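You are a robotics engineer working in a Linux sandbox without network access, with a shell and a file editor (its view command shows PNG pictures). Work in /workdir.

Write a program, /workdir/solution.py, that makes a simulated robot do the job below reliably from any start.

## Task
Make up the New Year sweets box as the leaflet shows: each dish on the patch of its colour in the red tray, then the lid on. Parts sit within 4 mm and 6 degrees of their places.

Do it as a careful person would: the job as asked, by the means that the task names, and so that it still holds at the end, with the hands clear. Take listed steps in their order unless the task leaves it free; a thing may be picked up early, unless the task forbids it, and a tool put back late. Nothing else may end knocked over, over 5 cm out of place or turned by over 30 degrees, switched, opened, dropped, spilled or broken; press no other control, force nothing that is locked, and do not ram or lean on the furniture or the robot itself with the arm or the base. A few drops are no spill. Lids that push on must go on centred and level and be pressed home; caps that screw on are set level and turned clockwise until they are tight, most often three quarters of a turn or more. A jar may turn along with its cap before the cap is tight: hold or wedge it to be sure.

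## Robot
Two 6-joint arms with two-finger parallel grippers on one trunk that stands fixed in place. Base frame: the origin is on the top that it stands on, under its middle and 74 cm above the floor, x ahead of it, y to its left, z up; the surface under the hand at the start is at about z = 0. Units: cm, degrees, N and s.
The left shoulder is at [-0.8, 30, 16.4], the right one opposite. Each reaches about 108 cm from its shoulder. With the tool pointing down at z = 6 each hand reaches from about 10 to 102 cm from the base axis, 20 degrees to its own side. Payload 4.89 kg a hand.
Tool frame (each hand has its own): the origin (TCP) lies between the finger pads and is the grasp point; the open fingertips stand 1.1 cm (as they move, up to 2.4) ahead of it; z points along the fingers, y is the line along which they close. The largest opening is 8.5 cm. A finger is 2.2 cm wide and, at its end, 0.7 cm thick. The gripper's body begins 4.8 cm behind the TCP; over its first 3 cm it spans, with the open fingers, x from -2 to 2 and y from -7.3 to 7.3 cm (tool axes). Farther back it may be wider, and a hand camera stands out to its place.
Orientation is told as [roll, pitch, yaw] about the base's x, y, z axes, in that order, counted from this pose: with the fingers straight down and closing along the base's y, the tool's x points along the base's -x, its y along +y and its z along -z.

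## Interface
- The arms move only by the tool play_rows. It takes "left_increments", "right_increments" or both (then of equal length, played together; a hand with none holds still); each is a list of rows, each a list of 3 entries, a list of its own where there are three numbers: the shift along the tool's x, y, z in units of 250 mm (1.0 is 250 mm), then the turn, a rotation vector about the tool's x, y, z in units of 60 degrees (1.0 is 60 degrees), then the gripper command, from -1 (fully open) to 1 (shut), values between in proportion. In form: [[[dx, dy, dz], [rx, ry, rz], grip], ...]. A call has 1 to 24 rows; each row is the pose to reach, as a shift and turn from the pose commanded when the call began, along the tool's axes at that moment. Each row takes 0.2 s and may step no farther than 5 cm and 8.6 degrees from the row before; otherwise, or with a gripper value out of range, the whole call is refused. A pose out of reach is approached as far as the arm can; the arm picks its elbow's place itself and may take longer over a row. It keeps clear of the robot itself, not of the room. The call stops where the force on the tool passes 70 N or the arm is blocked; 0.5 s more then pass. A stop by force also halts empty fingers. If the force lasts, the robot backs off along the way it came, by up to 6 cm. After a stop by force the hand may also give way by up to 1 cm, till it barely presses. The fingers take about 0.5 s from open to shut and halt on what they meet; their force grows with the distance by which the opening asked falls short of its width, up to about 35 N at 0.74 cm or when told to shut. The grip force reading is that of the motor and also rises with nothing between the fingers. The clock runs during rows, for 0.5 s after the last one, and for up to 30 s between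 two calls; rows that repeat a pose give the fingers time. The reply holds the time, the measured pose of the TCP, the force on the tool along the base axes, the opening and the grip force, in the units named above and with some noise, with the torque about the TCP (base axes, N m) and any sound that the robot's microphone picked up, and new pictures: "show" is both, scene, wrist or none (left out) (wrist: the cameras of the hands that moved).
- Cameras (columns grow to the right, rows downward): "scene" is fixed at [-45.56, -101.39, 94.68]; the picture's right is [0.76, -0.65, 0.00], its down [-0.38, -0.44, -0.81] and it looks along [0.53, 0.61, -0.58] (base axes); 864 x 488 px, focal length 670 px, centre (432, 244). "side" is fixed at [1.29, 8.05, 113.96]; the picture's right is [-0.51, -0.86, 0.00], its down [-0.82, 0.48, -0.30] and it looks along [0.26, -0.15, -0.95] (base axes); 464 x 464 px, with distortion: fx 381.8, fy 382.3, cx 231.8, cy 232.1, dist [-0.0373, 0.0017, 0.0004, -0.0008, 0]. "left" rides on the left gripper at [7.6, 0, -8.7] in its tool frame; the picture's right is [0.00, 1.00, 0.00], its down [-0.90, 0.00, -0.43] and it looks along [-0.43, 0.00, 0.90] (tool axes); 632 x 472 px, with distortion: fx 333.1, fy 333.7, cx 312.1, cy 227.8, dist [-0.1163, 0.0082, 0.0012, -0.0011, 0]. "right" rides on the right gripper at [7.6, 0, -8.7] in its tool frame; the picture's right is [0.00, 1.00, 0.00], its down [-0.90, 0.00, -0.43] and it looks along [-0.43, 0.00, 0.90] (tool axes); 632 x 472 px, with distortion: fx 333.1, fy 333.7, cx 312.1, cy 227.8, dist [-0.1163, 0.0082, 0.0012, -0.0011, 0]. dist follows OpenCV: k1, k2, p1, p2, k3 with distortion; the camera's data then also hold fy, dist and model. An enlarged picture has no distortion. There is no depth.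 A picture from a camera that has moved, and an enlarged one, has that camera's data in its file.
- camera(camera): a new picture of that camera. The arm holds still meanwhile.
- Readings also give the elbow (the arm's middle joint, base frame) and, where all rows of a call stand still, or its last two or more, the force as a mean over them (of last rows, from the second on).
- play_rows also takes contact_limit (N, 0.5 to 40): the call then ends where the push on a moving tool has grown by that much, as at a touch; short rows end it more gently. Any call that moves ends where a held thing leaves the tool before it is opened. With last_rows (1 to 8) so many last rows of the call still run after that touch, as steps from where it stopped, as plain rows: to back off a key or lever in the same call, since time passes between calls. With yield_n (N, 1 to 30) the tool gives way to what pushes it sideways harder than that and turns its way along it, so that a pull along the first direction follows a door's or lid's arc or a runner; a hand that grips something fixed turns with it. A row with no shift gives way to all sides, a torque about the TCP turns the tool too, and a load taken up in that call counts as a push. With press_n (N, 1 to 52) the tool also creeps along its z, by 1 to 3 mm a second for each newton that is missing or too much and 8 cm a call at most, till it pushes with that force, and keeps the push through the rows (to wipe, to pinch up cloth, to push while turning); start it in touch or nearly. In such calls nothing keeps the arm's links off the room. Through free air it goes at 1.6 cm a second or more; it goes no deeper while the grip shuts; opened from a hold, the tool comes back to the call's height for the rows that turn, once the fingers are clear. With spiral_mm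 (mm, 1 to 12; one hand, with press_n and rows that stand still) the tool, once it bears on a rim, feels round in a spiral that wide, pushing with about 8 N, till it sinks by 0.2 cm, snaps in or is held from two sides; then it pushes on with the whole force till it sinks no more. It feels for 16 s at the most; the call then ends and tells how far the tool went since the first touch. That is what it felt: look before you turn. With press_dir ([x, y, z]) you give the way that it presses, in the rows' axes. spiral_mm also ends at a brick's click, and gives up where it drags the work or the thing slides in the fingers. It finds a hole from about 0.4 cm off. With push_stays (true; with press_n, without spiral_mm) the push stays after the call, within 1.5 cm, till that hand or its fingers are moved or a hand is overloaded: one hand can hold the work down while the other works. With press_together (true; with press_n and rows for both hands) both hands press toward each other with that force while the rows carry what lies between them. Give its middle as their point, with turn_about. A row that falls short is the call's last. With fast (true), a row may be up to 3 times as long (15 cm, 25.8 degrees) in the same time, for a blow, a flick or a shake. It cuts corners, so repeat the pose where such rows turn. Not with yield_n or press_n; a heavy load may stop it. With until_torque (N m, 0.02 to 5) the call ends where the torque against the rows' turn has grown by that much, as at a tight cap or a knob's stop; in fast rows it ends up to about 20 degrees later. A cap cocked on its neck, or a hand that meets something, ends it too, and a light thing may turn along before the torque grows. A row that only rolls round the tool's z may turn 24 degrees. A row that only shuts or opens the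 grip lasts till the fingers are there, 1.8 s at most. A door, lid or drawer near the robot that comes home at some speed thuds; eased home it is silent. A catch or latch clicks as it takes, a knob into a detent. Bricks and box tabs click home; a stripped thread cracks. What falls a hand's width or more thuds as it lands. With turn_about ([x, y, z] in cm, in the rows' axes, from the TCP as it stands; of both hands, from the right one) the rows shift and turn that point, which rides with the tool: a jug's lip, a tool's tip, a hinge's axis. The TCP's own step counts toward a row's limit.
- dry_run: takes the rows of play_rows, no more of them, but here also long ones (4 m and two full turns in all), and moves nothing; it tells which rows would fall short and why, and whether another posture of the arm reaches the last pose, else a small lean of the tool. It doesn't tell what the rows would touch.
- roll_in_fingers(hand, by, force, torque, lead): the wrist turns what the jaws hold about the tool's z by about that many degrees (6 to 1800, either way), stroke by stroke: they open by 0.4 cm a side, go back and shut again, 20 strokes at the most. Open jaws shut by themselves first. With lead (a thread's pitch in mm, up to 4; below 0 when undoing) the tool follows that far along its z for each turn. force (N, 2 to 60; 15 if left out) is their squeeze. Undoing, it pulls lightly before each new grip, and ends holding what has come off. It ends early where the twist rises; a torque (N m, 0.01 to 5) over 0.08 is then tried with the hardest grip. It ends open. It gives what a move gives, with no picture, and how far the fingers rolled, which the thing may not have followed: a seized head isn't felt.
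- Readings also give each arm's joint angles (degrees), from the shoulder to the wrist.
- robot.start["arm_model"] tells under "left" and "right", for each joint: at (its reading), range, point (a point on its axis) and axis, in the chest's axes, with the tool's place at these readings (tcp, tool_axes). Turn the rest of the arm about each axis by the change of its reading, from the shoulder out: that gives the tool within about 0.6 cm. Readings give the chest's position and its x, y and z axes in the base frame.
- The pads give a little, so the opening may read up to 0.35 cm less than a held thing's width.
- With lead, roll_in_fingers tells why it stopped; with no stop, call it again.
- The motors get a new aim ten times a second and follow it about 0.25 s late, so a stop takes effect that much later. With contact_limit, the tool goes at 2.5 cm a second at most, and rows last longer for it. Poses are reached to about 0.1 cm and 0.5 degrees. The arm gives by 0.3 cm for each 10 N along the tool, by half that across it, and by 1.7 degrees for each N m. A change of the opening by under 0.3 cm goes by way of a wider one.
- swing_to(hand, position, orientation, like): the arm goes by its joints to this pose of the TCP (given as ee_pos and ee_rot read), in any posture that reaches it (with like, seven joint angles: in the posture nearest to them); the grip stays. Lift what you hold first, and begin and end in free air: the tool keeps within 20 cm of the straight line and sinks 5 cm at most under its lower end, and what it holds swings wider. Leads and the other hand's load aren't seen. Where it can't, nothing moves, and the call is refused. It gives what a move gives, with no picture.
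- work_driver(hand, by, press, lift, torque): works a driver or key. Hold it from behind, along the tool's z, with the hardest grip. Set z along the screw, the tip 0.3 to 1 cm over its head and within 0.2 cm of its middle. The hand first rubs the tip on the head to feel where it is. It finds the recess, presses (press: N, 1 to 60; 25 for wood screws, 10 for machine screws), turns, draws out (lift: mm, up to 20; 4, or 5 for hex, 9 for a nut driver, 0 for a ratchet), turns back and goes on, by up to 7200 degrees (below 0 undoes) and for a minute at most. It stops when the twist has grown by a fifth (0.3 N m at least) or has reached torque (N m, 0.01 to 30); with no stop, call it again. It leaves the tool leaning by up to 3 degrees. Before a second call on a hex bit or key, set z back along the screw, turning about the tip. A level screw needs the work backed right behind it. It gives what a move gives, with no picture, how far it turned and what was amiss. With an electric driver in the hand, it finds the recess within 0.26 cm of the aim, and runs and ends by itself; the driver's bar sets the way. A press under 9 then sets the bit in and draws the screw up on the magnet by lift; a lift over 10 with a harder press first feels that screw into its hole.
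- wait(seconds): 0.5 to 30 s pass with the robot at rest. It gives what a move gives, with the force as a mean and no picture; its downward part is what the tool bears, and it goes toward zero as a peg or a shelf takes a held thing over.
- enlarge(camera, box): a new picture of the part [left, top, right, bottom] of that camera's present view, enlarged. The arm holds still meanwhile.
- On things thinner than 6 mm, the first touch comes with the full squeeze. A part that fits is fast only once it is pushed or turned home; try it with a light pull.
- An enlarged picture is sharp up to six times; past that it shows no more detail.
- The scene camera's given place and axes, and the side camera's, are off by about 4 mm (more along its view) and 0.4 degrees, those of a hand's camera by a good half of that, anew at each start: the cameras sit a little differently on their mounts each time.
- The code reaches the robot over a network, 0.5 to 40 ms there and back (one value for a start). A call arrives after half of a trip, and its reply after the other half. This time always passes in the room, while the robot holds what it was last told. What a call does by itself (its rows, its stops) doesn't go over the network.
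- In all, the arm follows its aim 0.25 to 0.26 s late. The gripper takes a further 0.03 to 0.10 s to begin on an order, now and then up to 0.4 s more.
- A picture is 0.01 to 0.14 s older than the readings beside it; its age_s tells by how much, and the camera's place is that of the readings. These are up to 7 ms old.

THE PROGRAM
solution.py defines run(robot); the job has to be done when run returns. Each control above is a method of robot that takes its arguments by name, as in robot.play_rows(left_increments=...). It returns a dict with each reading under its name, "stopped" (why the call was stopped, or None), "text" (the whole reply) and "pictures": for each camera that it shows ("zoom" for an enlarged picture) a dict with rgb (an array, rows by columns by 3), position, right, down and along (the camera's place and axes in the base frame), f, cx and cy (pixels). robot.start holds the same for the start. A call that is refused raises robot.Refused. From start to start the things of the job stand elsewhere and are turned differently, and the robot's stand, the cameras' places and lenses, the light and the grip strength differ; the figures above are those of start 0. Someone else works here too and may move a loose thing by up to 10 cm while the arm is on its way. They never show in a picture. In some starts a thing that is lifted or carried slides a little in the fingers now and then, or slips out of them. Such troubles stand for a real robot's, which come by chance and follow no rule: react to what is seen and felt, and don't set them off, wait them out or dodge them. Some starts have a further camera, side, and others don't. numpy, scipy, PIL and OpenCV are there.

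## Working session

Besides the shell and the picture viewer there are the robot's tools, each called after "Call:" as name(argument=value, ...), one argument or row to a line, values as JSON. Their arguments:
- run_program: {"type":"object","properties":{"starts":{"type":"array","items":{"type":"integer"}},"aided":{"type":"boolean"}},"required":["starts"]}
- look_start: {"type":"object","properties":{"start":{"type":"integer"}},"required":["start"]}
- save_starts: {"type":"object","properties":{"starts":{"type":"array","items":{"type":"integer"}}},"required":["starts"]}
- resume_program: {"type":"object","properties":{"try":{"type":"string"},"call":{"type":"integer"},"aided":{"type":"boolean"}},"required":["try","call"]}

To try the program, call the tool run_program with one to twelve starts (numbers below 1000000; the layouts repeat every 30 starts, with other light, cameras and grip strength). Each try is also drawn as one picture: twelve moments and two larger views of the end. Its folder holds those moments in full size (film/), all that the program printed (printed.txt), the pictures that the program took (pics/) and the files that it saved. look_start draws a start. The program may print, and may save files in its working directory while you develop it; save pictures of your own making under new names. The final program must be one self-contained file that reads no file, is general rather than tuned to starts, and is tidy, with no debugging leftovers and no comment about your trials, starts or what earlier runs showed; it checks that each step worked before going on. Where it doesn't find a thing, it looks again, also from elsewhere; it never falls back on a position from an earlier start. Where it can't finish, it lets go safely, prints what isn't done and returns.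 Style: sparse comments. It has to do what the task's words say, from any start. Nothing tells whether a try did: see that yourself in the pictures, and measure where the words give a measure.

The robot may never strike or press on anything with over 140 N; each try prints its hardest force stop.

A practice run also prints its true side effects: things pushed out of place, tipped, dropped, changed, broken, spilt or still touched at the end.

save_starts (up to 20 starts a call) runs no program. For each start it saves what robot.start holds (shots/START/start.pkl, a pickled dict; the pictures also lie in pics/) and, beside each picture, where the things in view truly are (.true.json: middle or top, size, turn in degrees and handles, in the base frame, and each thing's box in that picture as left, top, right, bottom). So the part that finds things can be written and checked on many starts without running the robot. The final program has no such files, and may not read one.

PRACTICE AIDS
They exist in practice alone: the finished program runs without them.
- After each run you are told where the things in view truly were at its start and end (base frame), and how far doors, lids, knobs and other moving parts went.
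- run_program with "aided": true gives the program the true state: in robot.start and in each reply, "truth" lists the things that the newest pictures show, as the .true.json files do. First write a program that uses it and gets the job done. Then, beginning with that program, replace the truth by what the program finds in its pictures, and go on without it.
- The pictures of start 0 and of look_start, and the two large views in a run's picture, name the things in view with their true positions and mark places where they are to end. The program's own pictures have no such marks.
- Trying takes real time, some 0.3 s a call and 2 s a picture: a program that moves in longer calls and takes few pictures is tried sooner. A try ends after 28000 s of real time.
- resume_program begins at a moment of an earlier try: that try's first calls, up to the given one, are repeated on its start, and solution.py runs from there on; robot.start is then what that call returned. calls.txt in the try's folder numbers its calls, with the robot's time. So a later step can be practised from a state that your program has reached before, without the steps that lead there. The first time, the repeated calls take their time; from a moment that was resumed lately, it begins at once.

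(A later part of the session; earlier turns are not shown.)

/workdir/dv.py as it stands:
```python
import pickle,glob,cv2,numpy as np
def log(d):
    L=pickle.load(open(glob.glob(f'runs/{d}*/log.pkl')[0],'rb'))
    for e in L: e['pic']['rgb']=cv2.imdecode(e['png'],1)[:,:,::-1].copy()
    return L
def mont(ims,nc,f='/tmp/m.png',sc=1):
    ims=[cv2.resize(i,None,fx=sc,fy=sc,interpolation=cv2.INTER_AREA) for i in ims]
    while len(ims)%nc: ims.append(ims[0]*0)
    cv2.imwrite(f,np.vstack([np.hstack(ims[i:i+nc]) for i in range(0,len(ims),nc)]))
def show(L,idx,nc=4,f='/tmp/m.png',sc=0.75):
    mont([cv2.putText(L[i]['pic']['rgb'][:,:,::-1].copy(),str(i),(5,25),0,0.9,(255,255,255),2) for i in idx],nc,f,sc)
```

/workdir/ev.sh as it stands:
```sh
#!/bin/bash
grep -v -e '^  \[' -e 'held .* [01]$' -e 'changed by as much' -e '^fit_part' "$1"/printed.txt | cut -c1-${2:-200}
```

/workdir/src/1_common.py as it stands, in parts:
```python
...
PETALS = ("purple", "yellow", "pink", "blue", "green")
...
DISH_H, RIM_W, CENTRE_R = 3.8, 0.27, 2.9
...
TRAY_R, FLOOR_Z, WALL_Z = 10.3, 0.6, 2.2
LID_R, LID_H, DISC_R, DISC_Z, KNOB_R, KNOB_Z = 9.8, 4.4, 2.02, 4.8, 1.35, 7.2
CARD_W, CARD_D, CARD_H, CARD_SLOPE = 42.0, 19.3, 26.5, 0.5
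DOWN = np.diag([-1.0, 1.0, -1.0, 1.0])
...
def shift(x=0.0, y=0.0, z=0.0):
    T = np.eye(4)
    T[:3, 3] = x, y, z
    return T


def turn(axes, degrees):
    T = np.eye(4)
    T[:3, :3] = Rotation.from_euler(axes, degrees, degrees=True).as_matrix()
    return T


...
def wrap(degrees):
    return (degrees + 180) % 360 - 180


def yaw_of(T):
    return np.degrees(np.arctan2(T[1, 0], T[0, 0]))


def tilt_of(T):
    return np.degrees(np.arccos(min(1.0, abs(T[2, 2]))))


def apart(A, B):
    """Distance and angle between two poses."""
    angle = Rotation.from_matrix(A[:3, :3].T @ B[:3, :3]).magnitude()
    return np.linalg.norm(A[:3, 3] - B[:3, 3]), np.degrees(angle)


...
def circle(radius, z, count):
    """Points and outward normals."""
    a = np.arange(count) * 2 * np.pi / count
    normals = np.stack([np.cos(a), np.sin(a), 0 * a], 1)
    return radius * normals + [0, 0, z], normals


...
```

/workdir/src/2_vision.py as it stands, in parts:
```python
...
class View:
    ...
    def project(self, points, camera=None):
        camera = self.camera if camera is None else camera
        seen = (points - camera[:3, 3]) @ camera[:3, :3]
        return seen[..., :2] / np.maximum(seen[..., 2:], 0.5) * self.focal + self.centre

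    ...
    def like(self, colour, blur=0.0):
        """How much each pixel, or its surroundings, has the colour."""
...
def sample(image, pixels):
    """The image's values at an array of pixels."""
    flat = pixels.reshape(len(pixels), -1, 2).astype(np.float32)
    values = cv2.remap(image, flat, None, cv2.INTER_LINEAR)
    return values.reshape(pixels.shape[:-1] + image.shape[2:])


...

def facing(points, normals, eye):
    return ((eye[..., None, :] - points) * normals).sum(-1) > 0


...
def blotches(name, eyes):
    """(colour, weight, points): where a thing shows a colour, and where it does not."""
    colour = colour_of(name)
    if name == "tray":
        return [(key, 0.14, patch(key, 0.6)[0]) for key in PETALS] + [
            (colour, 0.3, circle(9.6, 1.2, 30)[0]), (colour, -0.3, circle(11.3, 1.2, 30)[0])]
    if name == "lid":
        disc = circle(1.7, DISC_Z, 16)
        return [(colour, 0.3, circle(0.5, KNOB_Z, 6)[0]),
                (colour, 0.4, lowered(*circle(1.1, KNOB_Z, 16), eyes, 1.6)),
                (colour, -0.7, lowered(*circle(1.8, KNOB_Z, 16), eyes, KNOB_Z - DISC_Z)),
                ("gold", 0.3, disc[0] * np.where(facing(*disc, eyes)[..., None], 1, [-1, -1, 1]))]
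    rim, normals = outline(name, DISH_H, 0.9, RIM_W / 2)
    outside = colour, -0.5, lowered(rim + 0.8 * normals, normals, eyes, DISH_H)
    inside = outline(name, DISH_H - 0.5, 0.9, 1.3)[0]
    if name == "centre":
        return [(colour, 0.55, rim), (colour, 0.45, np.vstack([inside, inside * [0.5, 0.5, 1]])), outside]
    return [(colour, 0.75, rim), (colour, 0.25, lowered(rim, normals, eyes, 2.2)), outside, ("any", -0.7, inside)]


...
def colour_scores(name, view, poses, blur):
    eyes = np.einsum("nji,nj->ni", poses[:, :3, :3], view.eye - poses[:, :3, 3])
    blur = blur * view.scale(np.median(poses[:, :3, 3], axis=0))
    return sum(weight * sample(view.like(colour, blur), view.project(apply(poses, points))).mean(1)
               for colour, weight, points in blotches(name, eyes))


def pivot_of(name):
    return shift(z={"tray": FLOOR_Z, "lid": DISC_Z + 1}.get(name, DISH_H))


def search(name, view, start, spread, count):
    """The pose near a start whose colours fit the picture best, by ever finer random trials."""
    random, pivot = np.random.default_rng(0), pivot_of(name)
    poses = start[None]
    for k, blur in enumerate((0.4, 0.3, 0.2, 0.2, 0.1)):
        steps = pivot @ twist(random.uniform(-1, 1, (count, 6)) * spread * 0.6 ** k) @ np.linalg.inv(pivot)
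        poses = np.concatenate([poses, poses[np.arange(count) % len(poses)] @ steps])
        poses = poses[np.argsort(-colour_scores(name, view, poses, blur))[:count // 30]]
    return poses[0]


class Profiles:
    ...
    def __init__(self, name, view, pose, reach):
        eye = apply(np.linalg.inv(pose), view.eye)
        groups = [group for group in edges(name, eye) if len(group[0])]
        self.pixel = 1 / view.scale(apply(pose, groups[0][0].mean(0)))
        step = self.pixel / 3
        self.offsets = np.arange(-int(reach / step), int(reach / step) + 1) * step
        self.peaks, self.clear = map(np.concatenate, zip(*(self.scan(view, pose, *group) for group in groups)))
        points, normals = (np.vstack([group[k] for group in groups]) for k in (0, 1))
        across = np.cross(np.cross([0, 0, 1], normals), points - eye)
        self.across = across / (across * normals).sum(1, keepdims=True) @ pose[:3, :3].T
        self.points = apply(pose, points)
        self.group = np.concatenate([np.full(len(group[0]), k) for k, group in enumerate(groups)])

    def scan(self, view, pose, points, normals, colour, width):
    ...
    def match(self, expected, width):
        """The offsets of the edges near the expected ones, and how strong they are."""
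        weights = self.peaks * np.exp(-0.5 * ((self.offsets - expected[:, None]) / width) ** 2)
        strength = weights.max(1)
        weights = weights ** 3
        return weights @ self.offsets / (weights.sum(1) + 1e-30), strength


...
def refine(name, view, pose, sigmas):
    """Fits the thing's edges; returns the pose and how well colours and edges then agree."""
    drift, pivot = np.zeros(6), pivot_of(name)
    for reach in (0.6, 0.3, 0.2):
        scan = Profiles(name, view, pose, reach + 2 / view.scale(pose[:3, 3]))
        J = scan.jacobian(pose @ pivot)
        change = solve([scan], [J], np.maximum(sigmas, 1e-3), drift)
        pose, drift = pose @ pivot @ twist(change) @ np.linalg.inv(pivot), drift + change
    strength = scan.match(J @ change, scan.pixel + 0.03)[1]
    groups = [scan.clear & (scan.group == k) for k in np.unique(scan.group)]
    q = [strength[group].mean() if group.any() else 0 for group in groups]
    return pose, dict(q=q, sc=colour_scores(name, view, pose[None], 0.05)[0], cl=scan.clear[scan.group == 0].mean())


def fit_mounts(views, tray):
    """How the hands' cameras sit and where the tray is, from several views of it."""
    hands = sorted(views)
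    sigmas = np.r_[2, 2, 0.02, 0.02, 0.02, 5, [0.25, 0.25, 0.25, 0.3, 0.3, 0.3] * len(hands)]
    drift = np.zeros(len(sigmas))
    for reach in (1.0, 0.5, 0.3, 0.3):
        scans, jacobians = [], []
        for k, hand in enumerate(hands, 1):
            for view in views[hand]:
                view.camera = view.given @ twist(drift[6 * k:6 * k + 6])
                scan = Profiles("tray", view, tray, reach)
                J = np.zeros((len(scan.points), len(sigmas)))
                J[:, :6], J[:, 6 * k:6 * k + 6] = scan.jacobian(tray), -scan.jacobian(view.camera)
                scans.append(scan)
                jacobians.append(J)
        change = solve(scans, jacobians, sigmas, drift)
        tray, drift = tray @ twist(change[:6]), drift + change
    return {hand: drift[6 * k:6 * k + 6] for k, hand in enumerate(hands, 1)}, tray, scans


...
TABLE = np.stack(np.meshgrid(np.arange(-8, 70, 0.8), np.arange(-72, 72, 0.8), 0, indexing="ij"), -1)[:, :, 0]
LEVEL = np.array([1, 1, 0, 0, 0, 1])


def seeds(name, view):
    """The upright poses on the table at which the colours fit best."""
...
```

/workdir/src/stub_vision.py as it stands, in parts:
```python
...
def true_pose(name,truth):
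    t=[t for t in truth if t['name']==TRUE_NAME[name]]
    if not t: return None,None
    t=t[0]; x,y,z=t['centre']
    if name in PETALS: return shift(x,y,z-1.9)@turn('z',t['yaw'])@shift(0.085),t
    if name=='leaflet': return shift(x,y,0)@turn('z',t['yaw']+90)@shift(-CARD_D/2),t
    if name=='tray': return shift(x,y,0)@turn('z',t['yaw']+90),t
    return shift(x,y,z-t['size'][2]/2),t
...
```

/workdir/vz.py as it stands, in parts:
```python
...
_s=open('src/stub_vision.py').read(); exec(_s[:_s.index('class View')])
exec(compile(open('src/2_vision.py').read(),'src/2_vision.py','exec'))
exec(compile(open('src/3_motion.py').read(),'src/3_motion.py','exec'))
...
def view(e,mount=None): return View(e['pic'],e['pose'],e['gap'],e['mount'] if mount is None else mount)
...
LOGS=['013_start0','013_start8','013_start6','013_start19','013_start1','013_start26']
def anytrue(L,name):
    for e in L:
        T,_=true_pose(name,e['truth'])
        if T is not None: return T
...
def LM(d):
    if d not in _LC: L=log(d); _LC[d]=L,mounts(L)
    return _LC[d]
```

View /tmp/m.png

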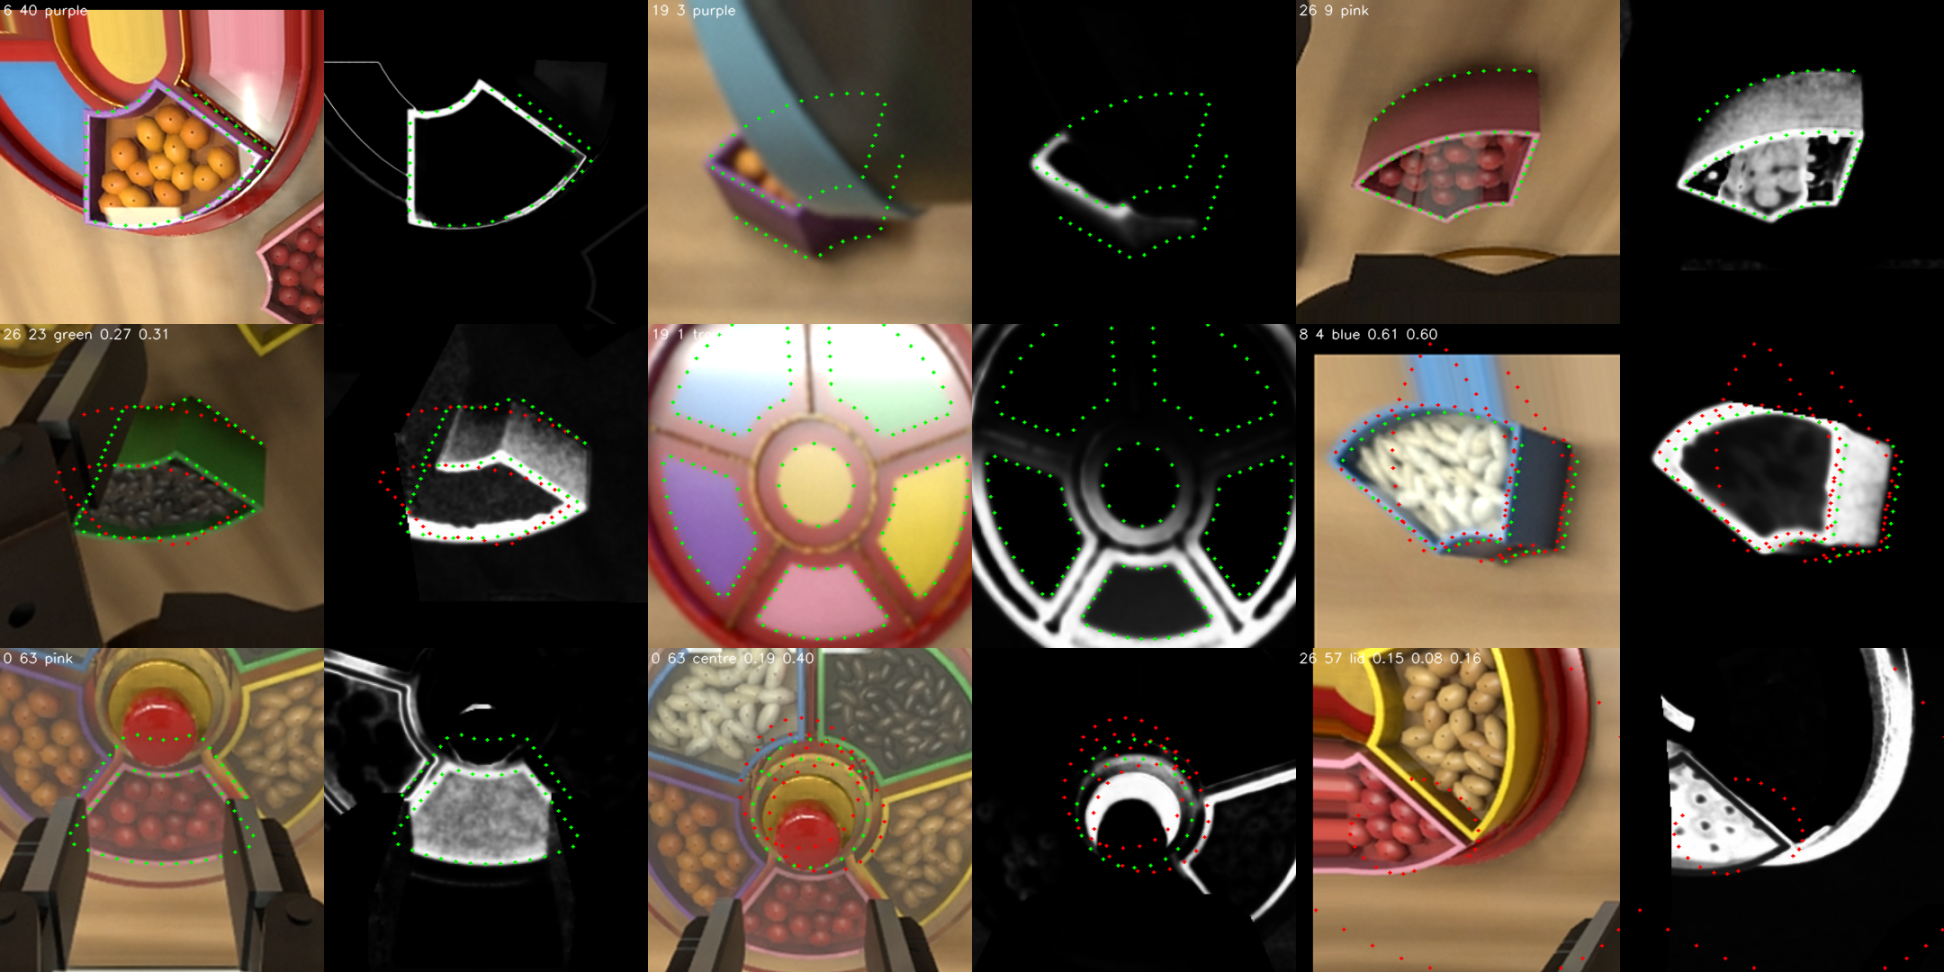

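```bash
cd /workdir; python3 - <<'E'
s=open('src/2_vision.py').read()
s=s.replace('''    if name == "lid":
        disc = circle(1.7''','''    if name == "leaflet":
        return [("wood", 0.5, card_border(1)), ("wood", -0.5, card_border(-1)), ("white", 0.2, card_border(-1))]
    if name == "lid":
        disc = circle(1.7''')
s=s.replace('''def facing(''','''def card_border(side):
    """Points just outside (1) or inside (-1) the lower edges of the leaflet's face."""
    points = []
    for d in side * np.array([0.5, 1.2, 3.0]):
        up = max(0, -d)
        points += [(CARD_SLOPE * up - max(0, d), y, up) for y in np.linspace(-19, 19, 14)]
        points += [(CARD_SLOPE * z, k * (CARD_W / 2 + d), z) for z in (1, 3, 5, 7, 9) for k in (-1, 1)]
    return np.array(points)


def facing(''')
s=s.replace('''def search(name, view, start, spread, count):''','''def search(name, views, start, spread, count=150):''')
s=s.replace('''        poses = poses[np.argsort(-colour_scores(name, view, poses, blur))[:count // 30]]''','''        scores = sum(colour_scores(name, view, poses, blur) for view in views)
        poses = poses[np.argsort(-scores)[:count // 30]]''')
s=s.replace('''{"tray": FLOOR_Z, "lid": DISC_Z + 1}''','''{"leaflet": 0, "tray": FLOOR_Z, "lid": DISC_Z + 1}''')
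a=s.index("    strength = scan.match(J @ change, scan.pixel"); b=s.index("def fit_mounts")
s=s[:a]+'''    strength = scan.match(J @ change, scan.pixel + 0.03)[1]
    if scan.clear[scan.telling].mean() < 0.6:
        return pose, 0.0
    colours = max(0.0, colour_scores(name, view, pose[None], 0.05)[0])
    return pose, colours ** 2 * strength[scan.clear & scan.telling].mean() / (0.14 if name == "centre" else 0.085)


'''+s[b:]
s=s.replace('''returns the pose and how well colours and edges then agree."""''','''returns the pose and a merit, which is over 1 for a true match."""''')
s=s.replace('''        self.group = np.concatenate([np.full(len(group[0]), k) for k, group in enumerate(groups)])
''','''        self.telling = np.concatenate([np.full(len(group[0]), any(group[2:])) for group in groups])
        self.group = np.concatenate([np.full(len(group[0]), k) for k, group in enumerate(groups)])
''')
s=s.replace("LEVEL = np.array([1, 1, 0, 0, 0, 1])\n","")
s+='''

def ground_at(name, pose, things):
    """The level on which an upright part stands there."""
    if name == "tray" or "tray" not in things:
        return 0.0
    return FLOOR_Z * (np.linalg.norm(pose[:2, 3] - things["tray"][:2, 3]) < TRAY_R - 1)


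def upright(pose, z):
    top = pose @ [0, 0, DISH_H, 1]
    return shift(top[0], top[1], z) @ turn("z", yaw_of(pose))


def find(name, view, things):
    """A thing's pose and the merit of the match, or None; it may lie askew on another thing."""
    spin = 0 if name in ("centre", "lid") else 1
    starts = seeds(name, view)
    if name in things:
        starts = [things[name]] + [T for T in starts if apart(T, things[name])[0] > 1.0 or apart(T, things[name])[1] > 15]
    fits = []
    for start in starts:
        pose = search(name, [view], upright(start, ground_at(name, start, things)), [1, 1, 0, 0, 0, 15 * spin])
        if colour_scores(name, view, pose[None], 0.1)[0] > 0.3:
            fits.append(refine(name, view, pose, [1, 1, 0, 0, 0, 10 * spin]))
    return fits, starts


def fit_held(name, view, guess):
    """The pose of a part in the fingers, which close along its x axis; None if it is not there."""
    spin = name in PETALS
    sigmas = [0.08, 0.6, 0.5, 5, 1, 5 * spin]
    starts = guess, search(name, [view], guess, [0.2, 1.5, 1.2, 20, 2, 15 * spin], 600)
    pose, merit = max((refine(name, view, start, sigmas) for start in starts), key=lambda fit: fit[1])
    return pose, merit


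def find_leaflet(views):
    pose = search("leaflet", views, shift(48), [14, 26, 0, 0, 0, 14], 2400)
    return pose, sum(colour_scores("leaflet", view, pose[None], 0.2)[0] for view in views)


def table_corner(view):
    """How far ahead and to the left the table is seen to reach; walls may stand beyond."""
    grid = np.stack(np.meshgrid(np.arange(0, 90.0), np.arange(-60, 90.0), 0, indexing="ij"), -1)[:, :, 0]
    wood = (sample(view.like("wood", 2), view.project(grid)) > 0.4).astype(np.uint8)
    wood = cv2.morphologyEx(wood, cv2.MORPH_OPEN, np.ones((7, 7), np.uint8))
    return grid[wood > 0][:, :2].max(0, initial=-99)
'''
open('src/2_vision.py','w').write(s)
E
cat > t10.py <<'E'
from vz import *
for d in LOGS:
    L,M=LM(d); TR=anytrue(L,'tray'); V=[view(e) for e in L[:9] if 'survey' in e['stack']]
    t=time.time(); P,sc=find_leaflet(V); T=anytrue(L,'leaflet')
    print(d,len(V),(P-T)[:2,3],round(yaw_of(P)-yaw_of(T),1),round(sc,2),round(time.time()-t,1),'edge',TR[1,3]+60,[table_corner(v).tolist() for v in V])
E
cat > t11.py <<'E'
from vz import *
import sys
for d in sys.argv[1:]:
    L,M=LM(d)
    for i,e in enumerate(L):
        n=e['holds']
        if not n or 'feel_and_see' not in e['stack'] or e['arm'] not in M: continue
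        v=view(e,M[e['arm']]); T,t=true_pose(n,e['truth'])
        h=np.linalg.inv(shift(0.05,0,3.87)@turn('z',90)@DOWN) if n in PETALS else np.linalg.inv(shift(z=4.7 if n=='centre' else 7.6)@turn('z',90)@DOWN)
        if n in PETALS and apart(h,e['held_at'])[1]>90: h=np.linalg.inv(shift(0.05,0,3.87)@turn('z',-90)@DOWN)
        G=e['pose']@h; t0=time.time(); P,m=fit_held(n,v,G)
        zc=3.6 if n=='lid' else 1.9; c=P@[-0.085*(n in PETALS),0,zc,1]
        D=np.linalg.inv(G)@P
        print(d[9:],i,n,'merit %.1f'%m,'err',c[:3]-t['centre'],'yaw %.1f'%(wrap(yaw_of(P)-t['yaw'])*(n in PETALS)),'tilt %.1f/%d'%(tilt_of(P),t['tilt']),'moved',D[:3,3],Rotation.from_matrix(D[:3,:3]).as_rotvec(degrees=True).round(1),'%.1f'%(time.time()-t0))
E
export OMP_NUM_THREADS=1 OPENBLAS_NUM_THREADS=1; python3 t10.py > /tmp/o1 2>&1 & python3 t11.py 013_start0 013_start8 013_start6 013_start19 013_start1 013_start26; wait; cat /tmp/o1
```

```text
0 12 purple merit 5.0 err [-0.03  0.03 -0.02] yaw -0.0 tilt 0.2/0 moved [ 0.01  0.08 -0.03] [-0.   0.3  0.8] 0.3
0 13 purple merit 4.7 err [0.03 0.01 0.01] yaw -0.3 tilt 0.4/0 moved [-0.02  0.36 -0.07] [-0.1  0.4  3.6] 0.3
0 14 purple merit 4.8 err [ 0.06  0.02 -0.02] yaw -0.5 tilt 0.5/0 moved [-0.02  0.37 -0.03] [-0.2  0.6  3.7] 0.3
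0 21 yellow merit 4.0 err [-0.06  0.01  0.06] yaw -0.1 tilt 0.2/0 moved [-0.01  0.06 -0.  ] [-0.2  0.1  0.7] 0.3
0 22 yellow merit 5.3 err [0.01 0.09 0.04] yaw -0.4 tilt 0.4/0 moved [0.07 0.14 0.  ] [-0.4  0.   1. ] 0.3
0 23 yellow merit 5.3 err [ 0.01  0.06 -0.02] yaw 0.2 tilt 0.1/0 moved [ 0.05  0.15 -0.04] [-0.2  0.3  1. ] 0.3
0 27 pink merit 2.6 err [0.04 0.03 0.05] yaw -0.7 tilt 0.2/0 moved [0.04 0.09 0.17] [-0.1 -0.1  0.3] 0.3
0 28 pink merit 1.6 err [ 0.05  0.1  -0.01] yaw 0.4 tilt 0.4/0 moved [-0.02  0.1   0.13] [0.1 0.5 0.5] 0.3
0 29 pink merit 1.0 err [-0.03  0.04 -0.04] yaw -0.3 tilt 0.7/0 moved [0.   0.12 0.12] [0.3 0.8 0.5] 0.3
0 35 blue merit 2.9 err [-0.06 -0.02  0.04] yaw -0.5 tilt 0.1/0 moved [ 0.    0.   -0.04] [ 0.1 -0.3 -0.1] 0.3
0 39 blue merit 3.0 err [-0.01 -0.01 -0.02] yaw -0.3 tilt 0.3/0 moved [0.   0.13 0.06] [ 0.1 -0.3  0.7] 0.3
0 40 blue merit 3.2 err [-0.03  0.05  0.02] yaw -0.4 tilt 0.3/0 moved [0.03 0.07 0.05] [-0.   0.   0.7] 0.4
0 41 blue merit 3.3 err [ 0.02 -0.03  0.05] yaw -0.3 tilt 0.2/0 moved [0.01 0.06 0.08] [-0.  -0.2  0.8] 0.3
0 60 lid merit 0.6 err [-0.03  0.06  0.08] yaw -0.0 tilt 0.9/0 moved [-0.01 -0.13 -0.07] [0.8 0.  0. ] 0.3
0 61 lid merit 1.4 err [-0.03  0.07  0.  ] yaw -0.0 tilt 0.8/0 moved [-0.02 -0.1  -0.07] [0.7 0.  0. ] 0.2
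0 62 lid merit 1.0 err [-0.04 -0.01  0.01] yaw -0.0 tilt 0.4/0 moved [-0.   -0.15 -0.08] [ 0.3 -0.  -0. ] 0.2
8 11 purple merit 4.4 err [-0.01  0.   -0.05] yaw 0.3 tilt 0.3/0 moved [ 0.01  0.07 -0.07] [ 0.  -0.   0.4] 0.3
8 12 purple merit 4.6 err [-0.06 -0.02 -0.04] yaw 0.4 tilt 0.1/0 moved [ 0.01  0.04 -0.05] [-0.2  0.1  0.4] 0.2
8 13 purple merit 4.6 err [ 0.01  0.05 -0.04] yaw 0.5 tilt 0.3/0 moved [-0.03  0.06 -0.04] [-0.2  0.3  0.5] 0.2
6 11 purple merit 4.9 err [-0.03 -0.02  0.01] yaw 0.4 tilt 0.5/0 moved [ 0.   -0.12  0.  ] [-0.4 -0.4 -0.7] 0.2
6 12 purple merit 5.0 err [ 0.01 -0.05 -0.03] yaw 0.6 tilt 0.5/0 moved [ 0.04 -0.13  0.  ] [-0.2 -0.3 -0.6] 0.3
6 13 purple merit 5.0 err [-0.05 -0.01 -0.04] yaw 0.7 tilt 0.5/0 moved [ 0.08 -0.11 -0.  ] [-0.2 -0.3 -0.6] 0.2
6 42 pink merit 2.2 err [-0.04 -0.09  0.03] yaw 0.4 tilt 1.5/0 moved [-0.07 -0.19 -0.04] [-0.8  1.  -0.8] 0.3
19 13 purple merit 5.0 err [ 0.02 -0.02 -0.02] yaw 0.3 tilt 0.4/0 moved [ 0.03  0.02 -0.08] [-0.2  0.4  0.3] 0.4
19 17 purple merit 4.7 err [-0.05  0.02  0.  ] yaw -0.5 tilt 0.3/0 moved [ 0.03 -0.03  0.04] [-0.2  0.2 -0.5] 0.3
19 18 purple merit 4.6 err [ 0.   -0.01  0.04] yaw -0.1 tilt 0.0/0 moved [ 0.06 -0.01  0.02] [-0.2  0.1 -0.3] 0.4
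19 19 purple merit 4.5 err [ 0.04 -0.09  0.01] yaw -0.1 tilt 0.0/0 moved [0.06 0.01 0.01] [-0.2  0.1 -0.3] 0.3
19 20 purple merit 4.4 err [ 0.05 -0.04  0.01] yaw -0.2 tilt 0.0/0 moved [ 0.05 -0.02  0.04] [-0.2  0.1 -0.4] 0.3
19 21 purple merit 4.6 err [ 0.05 -0.05 -0.03] yaw -0.1 tilt 0.1/0 moved [0.03 0.01 0.02] [-0.2  0.2 -0.3] 0.3
19 22 purple merit 4.7 err [ 0.05 -0.06 -0.  ] yaw -0.1 tilt 0.1/0 moved [ 0.03 -0.02  0.04] [-0.3 -0.  -0.3] 0.4
19 23 purple merit 4.6 err [-0.   -0.06 -0.02] yaw -0.2 tilt 0.2/0 moved [ 0.01 -0.03  0.05] [-0.1  0.3 -0.4] 0.3
19 32 yellow merit 3.2 err [ 0.06 -0.05 -0.03] yaw -0.4 tilt 0.4/0 moved [ 0.   -0.04 -0.07] [ 0.1 -0.  -0.6] 0.3
19 33 yellow merit 4.6 err [ 0.05  0.04 -0.04] yaw -0.0 tilt 0.7/0 moved [ 0.04 -0.28 -0.17] [ 0.2 -0.3 -2.9] 0.3
19 34 yellow merit 4.6 err [ 0.09 -0.02 -0.03] yaw 0.2 tilt 0.4/0 moved [-0.01 -0.34 -0.17] [-0.3  0.8 -2.9] 0.3
19 44 blue merit 2.7 err [-0.02  0.03 -0.03] yaw -0.5 tilt 0.5/0 moved [ 0.08  0.07 -0.09] [ 0.2 -0.3  0.7] 0.3
19 45 blue merit 2.7 err [-0.05 -0.01  0.03] yaw 0.4 tilt 0.4/0 moved [ 0.07  0.07 -0.03] [-0.6 -0.4  0.6] 0.4
19 46 blue merit 2.7 err [-0.06 -0.02 -0.04] yaw -0.4 tilt 0.6/0 moved [ 0.05  0.05 -0.03] [-0.7 -0.5  0.6] 0.3
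19 47 blue merit 2.6 err [-0.09 -0.02  0.02] yaw 0.2 tilt 0.6/0 moved [ 0.04  0.26 -0.06] [-0.8 -0.2  3. ] 0.2
19 48 blue merit 2.6 err [-0.04 -0.02  0.02] yaw 0.2 tilt 0.6/0 moved [ 0.04  0.27 -0.06] [-0.6 -0.   3.1] 0.3
19 54 green merit 3.6 err [ 0.06  0.03 -0.03] yaw 0.1 tilt 0.3/0 moved [-0.01  0.1  -0.14] [ 0.3 -0.1 -0.2] 0.2
19 58 green merit 3.6 err [ 0.06 -0.   -0.08] yaw 0.2 tilt 0.1/0 moved [-0.01 -0.01 -0.11] [-0.   0.1  0.2] 0.3
19 59 green merit 4.0 err [-0.01  0.02 -0.05] yaw 0.2 tilt 0.3/0 moved [-0.02  0.01 -0.07] [ 0.1 -0.2  0.2] 0.2
19 60 green merit 3.6 err [ 0.01 -0.04  0.01] yaw 0.3 tilt 0.3/0 moved [ 0.02  0.01 -0.08] [ 0.3 -0.2  0.3] 0.2
1 12 purple merit 4.7 err [ 0.01  0.03 -0.04] yaw 0.5 tilt 0.3/0 moved [ 0.03  0.01 -0.01] [0.1 0.4 0.2] 0.2
1 13 purple merit 4.9 err [ 0.   -0.08 -0.05] yaw 0.4 tilt 0.0/0 moved [ 0.05 -0.02  0.01] [ 0.  -0.1  0.2] 0.2
1 14 purple merit 4.9 err [-0.05 -0.05 -0.01] yaw 0.4 tilt 0.2/0 moved [ 0.04 -0.02 -0.02] [0.  0.2 0.2] 0.2
1 20 yellow merit 4.0 err [-0.01  0.    0.04] yaw 0.0 tilt 0.4/1 moved [ 0.03 -0.02 -0.04] [-0.1  0.1  0.1] 0.2
1 21 yellow merit 5.4 err [-0.06  0.03  0.03] yaw 0.1 tilt 0.8/1 moved [ 0.01  0.03 -0.08] [-0.3  0.1  0.3] 0.2
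1 22 yellow merit 5.3 err [ 0.02 -0.04 -0.03] yaw 0.1 tilt 1.0/1 moved [ 0.    0.01 -0.05] [-0.2  0.5  0.4] 0.2
26 12 purple merit 4.5 err [-0.04 -0.07  0.03] yaw 0.2 tilt 0.2/0 moved [ 0.   -0.07  0.08] [-0.  -0.5 -0.2] 0.2
26 13 purple merit 5.4 err [ 0.03 -0.04  0.05] yaw 0.1 tilt 0.4/0 moved [ 0.09 -0.03  0.07] [ 0.2 -0.7 -0.3] 0.2
26 14 purple merit 5.2 err [-0.04 -0.11  0.06] yaw 0.2 tilt 0.3/0 moved [ 0.07 -0.05  0.1 ] [-0.  -0.7 -0.2] 0.2
26 15 purple merit 5.1 err [ 0.   -0.05 -0.  ] yaw 0.2 tilt 0.2/0 moved [ 0.08 -0.04  0.1 ] [ 0.1 -0.3 -0.3] 0.2
26 16 purple merit 5.2 err [ 0.02 -0.07  0.01] yaw 0.2 tilt 0.2/0 moved [ 0.08 -0.03  0.04] [ 0.1 -0.3 -0.2] 0.2
26 35 pink merit 2.9 err [-0.06  0.01 -0.02] yaw 0.0 tilt 0.2/0 moved [ 0.02 -0.    0.  ] [-0.5  0.1 -0.3] 0.2
26 39 pink merit 2.3 err [-0.06 -0.04 -0.02] yaw -0.5 tilt 0.2/0 moved [-0.01  0.02 -0.08] [-0.   0.3 -0.4] 0.3
26 40 pink merit 1.3 err [ 0.04 -0.1  -0.01] yaw -0.4 tilt 0.4/0 moved [ 0.01 -0.05 -0.06] [ 0.6 -0.  -0.4] 0.2
26 41 pink merit 1.4 err [-0.02 -0.03  0.05] yaw -0.5 tilt 0.3/0 moved [ 0.03 -0.06 -0.07] [ 0.5  0.  -0.6] 0.2
26 47 blue merit 2.9 err [ 0.04 -0.04  0.02] yaw -0.2 tilt 0.4/0 moved [-0.02 -0.04  0.05] [0.2 0.2 0.1] 0.2
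26 48 blue merit 2.9 err [-0.01 -0.06  0.05] yaw -0.6 tilt 0.4/0 moved [ 0.05  0.45 -0.68] [-0.7  0.3  4.7] 0.2
26 49 blue merit 3.3 err [-0.   -0.05  0.01] yaw -0.5 tilt 0.7/0 moved [ 0.03  0.48 -0.68] [-0.9 -0.1  4.7] 0.2
26 67 lid merit 0.6 err [-0.09 -0.08  0.06] yaw 0.0 tilt 0.9/0 moved [0.05 0.01 0.05] [ 1.   0.1 -0. ] 0.3
26 68 lid merit 1.8 err [-0.08 -0.06  0.06] yaw 0.0 tilt 1.0/0 moved [ 0.04 -0.02  0.07] [0.8 0.  0. ] 0.2
26 69 lid merit 1.6 err [-0.08 -0.04  0.19] yaw 0.0 tilt 2.5/0 moved [0.04 0.06 0.17] [ 2.3  0.2 -0.1] 0.2
013_start0 6 [ 0.3  -0.16] 0.4 1.57 3.0 edge 52.0 [[74.0, 52.0], [50.0, 53.0], [55.0, 52.0], [73.0, 20.0], [73.0, 51.0], [49.0, 37.0]]
013_start8 6 [-0.07 -0.45] 0.7 1.49 2.5 edge 52.0 [[72.0, 52.0], [45.0, 51.0], [53.0, 52.0], [73.0, 18.0], [73.0, 50.0], [49.0, 36.0]]
013_start6 6 [0.55 0.3 ] -0.6 2.54 2.2 edge 72.0 [[74.0, 72.0], [74.0, 72.0], [49.0, 60.0], [55.0, 72.0], [73.0, 11.0], [73.0, 35.0]]
013_start19 5 [-0.05 -0.29] -0.1 2.0 2.2 edge 67.0 [[68.0, 66.0], [68.0, 66.0], [47.0, 61.0], [55.0, 66.0], [68.0, 17.0]]
013_start1 6 [0.32 0.17] 0.1 2.46 2.3 edge 62.0 [[73.0, 61.0], [73.0, 62.0], [49.0, 61.0], [56.0, 61.0], [73.0, 18.0], [74.0, 50.0]]
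013_start26 6 [0.17 0.08] -0.2 2.17 1.9 edge 57.0 [[68.0, 57.0], [50.0, 57.0], [56.0, 57.0], [68.0, 16.0], [68.0, 47.0], [48.0, 39.0]]
```

```bash
cd /workdir; for s in 0 19 26 6; do echo == $s; ./ev.sh runs/013_start$s 230 | grep -B2 -A2 -i -e 'slip' -e 'left the' -e 'no longer' -e 'does not' -e 'stopped' | head -40; done
```

```text
== 0
pick ['blue'] t=161
place ['right', 'blue'] t=173
    play right to [ 27.07 -11.52   9.25] at [ 23.33 -20.34   9.26] [] F [-0.1, 0.1, 0.1] gap 0.01 stopped in row 3 (right hand): the held thing left the tool; the commanded pose is now the measured one []
the right arm stopped: stopped in row 3 (right hand): the held thing left the tool; the commanded pose is now the measured one
put_down ['right'] t=175
inspect ['blue'] t=178
== 19
calibrate ['left'] t=37
place ['left', 'purple'] t=67
    play left to [ 3.72 14.08  9.23] at [ 3.75 14.08  9.2 ] [] F [0.1, 0.8, -0.2] gap 0.02 stopped in row 3 (left hand): the held thing left the tool; the commanded pose is now the measured one []
the left arm stopped: stopped in row 3 (left hand): the held thing left the tool; the commanded pose is now the measured one
put_down ['left'] t=69
inspect ['purple'] t=72
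--
pick ['green'] t=288
place ['left', 'green'] t=304
    play left to [36.08 30.13  9.28] at [35.97 30.11  9.38] [] F [-1.0, 0.0, -0.6] gap 0.0 stopped in row 3 (left hand): the held thing left the tool; the commanded pose is now the measured one []
the left arm stopped: stopped in row 3 (left hand): the held thing left the tool; the commanded pose is now the measured one
put_down ['left'] t=306
inspect ['green'] t=309
== 26
pick ['pink'] t=166
place ['right', 'pink'] t=183
    play right to [ 31.58 -23.19   9.14] at [ 31.52 -23.19   9.19] [] F [-0.4, -1.1, -0.1] gap 0.0 stopped in row 3 (right hand): the held thing left the tool; the commanded pose is now the measured one []
the right arm stopped: stopped in row 3 (right hand): the held thing left the tool; the commanded pose is now the measured one
put_down ['right'] t=185
inspect ['pink'] t=188
--
pick ['centre'] t=306
place ['left', 'centre'] t=318
    play left to [27.04 -3.03 10.08] at [33.64 14.21 10.07] [] F [-0.7, 0.1, 0.3] gap 0.01 stopped in row 3 (left hand): the held thing left the tool; the commanded pose is now the measured one []
the left arm stopped: stopped in row 3 (left hand): the held thing left the tool; the commanded pose is now the measured one
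put_down ['left'] t=320
inspect ['centre'] t=323
pick ['centre'] t=324
place ['left', 'centre'] t=334
    play left to [26.89 -3.07 10.01] at [26.67 -3.34 10.1 ] [] F [-0.2, -0.1, 0.5] gap 0.0 stopped in row 8 (left hand): the held thing left the tool; the commanded pose is now the measured one []
the left arm stopped: stopped in row 8 (left hand): the held thing left the tool; the commanded pose is now the measured one
put_down ['left'] t=338
inspect ['centre'] t=340
== 6
pick ['pink'] t=148
place ['left', 'pink'] t=164
the pink part does not go down into its place
put_down ['left'] t=201
inspect ['pink'] t=209
--
place ['right', 'pink'] t=233
    play right to [38.02 12.08  9.23] at [38.21 12.48  9.63] [] F [-3.5, 4.7, 9.5] gap 0.36  []
the pink part has slipped from the fingers
put_down ['right'] t=236
    play right to [38.25 12.56 17.37] at [38.21 12.27 16.68] [] F [0.7, 0.0, -0.1] gap 6.42  []
```

```bash
cd /workdir; grep -n -A40 "^place \['left', 'pink'" runs/013_start6/printed.txt | cut -c1-190 | head -60; python3 -c "
from dv import *
L=log('013_start6'); show(L,[32,33,34,35,36,37,38,42,43,44,45,46],4,sc=0.75)"
```

```text
62:place ['left', 'pink'] t=164
63-  [32] t=168 look left g/place/feel_and_see [38.3 12.1  9.1] gap 5.59
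64-   held pink [-0.06 -0.01 -0.03] 0
65-  [33] t=173 look left g/place/feel_and_see [38.1 12.2  6.6] gap 5.56
66-   held pink [-0.02  0.27 -0.41] 0
67-    play left to [38.06 11.75  4.6 ] at [38.01 11.72  6.09] ['contact_limit'] F [0.0, 0.7, -1.4] gap 5.56 stopped in row 5 (left hand): the force on the tool changed by as much as was ask
68-  [34] t=179 look left g/place/feel_and_see [38.1 11.9  7. ] gap 5.56
69-   held pink [-0.01 -0.04  0.04] 0
70-  [35] t=184 look left g/place/feel_and_see [38.2 11.9  7. ] gap 5.56
71-   held pink [ 0.03  0.   -0.01] 0
72-    play left to [38.03 11.79  4.57] at [38.01 11.83  5.34] ['contact_limit'] F [-0.5, 0.0, -1.1] gap 5.56 stopped in row 7 (left hand): the force on the tool changed by as much as was as
73-  [36] t=188 look left g/place/feel_and_see [38.  11.8  6.4] gap 5.56
74-   held pink [ 0.05 -0.05 -0.03] 0
75-  [37] t=191 look left g/place/feel_and_see [38. 12.  7.] gap 5.56
76-   held pink [-0.06  0.05  0.02] 0
77-    play left to [38.04 11.8   4.58] at [38.07 11.71  6.09] ['contact_limit'] F [0.0, -0.8, -0.4] gap 5.56 stopped in row 5 (left hand): the force on the tool changed by as much as was as
78-  [38] t=198 look left g/place/feel_and_see [38.  11.7  6.9] gap 5.56
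79-   held pink [-0.02 -0.03 -0.  ] 0
80-the pink part does not go down into its place
81-put_down ['left'] t=201
82-    play left to [41.15 -0.12  3.88] at [41.19 -0.2   4.41] ['contact_limit'] F [0.2, -0.3, 0.5] gap 5.56 stopped in row 4 (left hand): the force on the tool changed by as much as was ask
83-inspect ['pink'] t=209
84-  [39] t=218 look right g/inspect/note [43.9 -0.1 16.9] gap 6.4
85-pick ['pink'] t=218
86-  [40] t=225 look right pick/confirm/note [41.3  0.1 11.4] gap 7.22
87-  [41] t=226 look right pick/confirm/note [41.6  0.1  5.9] gap 7.22
88-  [42] t=233 look right g/pick/feel_and_see [41.2 -0.   5. ] gap 5.6
89-   held pink [ 0.04 -0.08 -0.06] 0
90-place ['right', 'pink'] t=233
91-    play right to [38.02 12.08  9.23] at [38.21 12.48  9.63] [] F [-3.5, 4.7, 9.5] gap 0.36  []
92-the pink part has slipped from the fingers
93-put_down ['right'] t=236
94-    play right to [38.25 12.56 17.37] at [38.21 12.27 16.68] [] F [0.7, 0.0, -0.1] gap 6.42  []
95-inspect ['pink'] t=240
96-  [43] t=251 look left g/inspect/note [44.  10.7 15.7] gap 6.41
97-pick ['pink'] t=251
98-  [44] t=256 look left pick/confirm/note [39.3 10.7 14.3] gap 7.22
99-  [45] t=257 look left pick/confirm/note [39.  10.7  8.6] gap 7.22
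100-    play left to [39.32 10.55 14.47] at [39.18 10.84 14.12] [] F [-0.4, 1.0, -0.8] gap 7.2  []
101-the fingers did not close on the pink part
102-pick ['pink'] t=264
```

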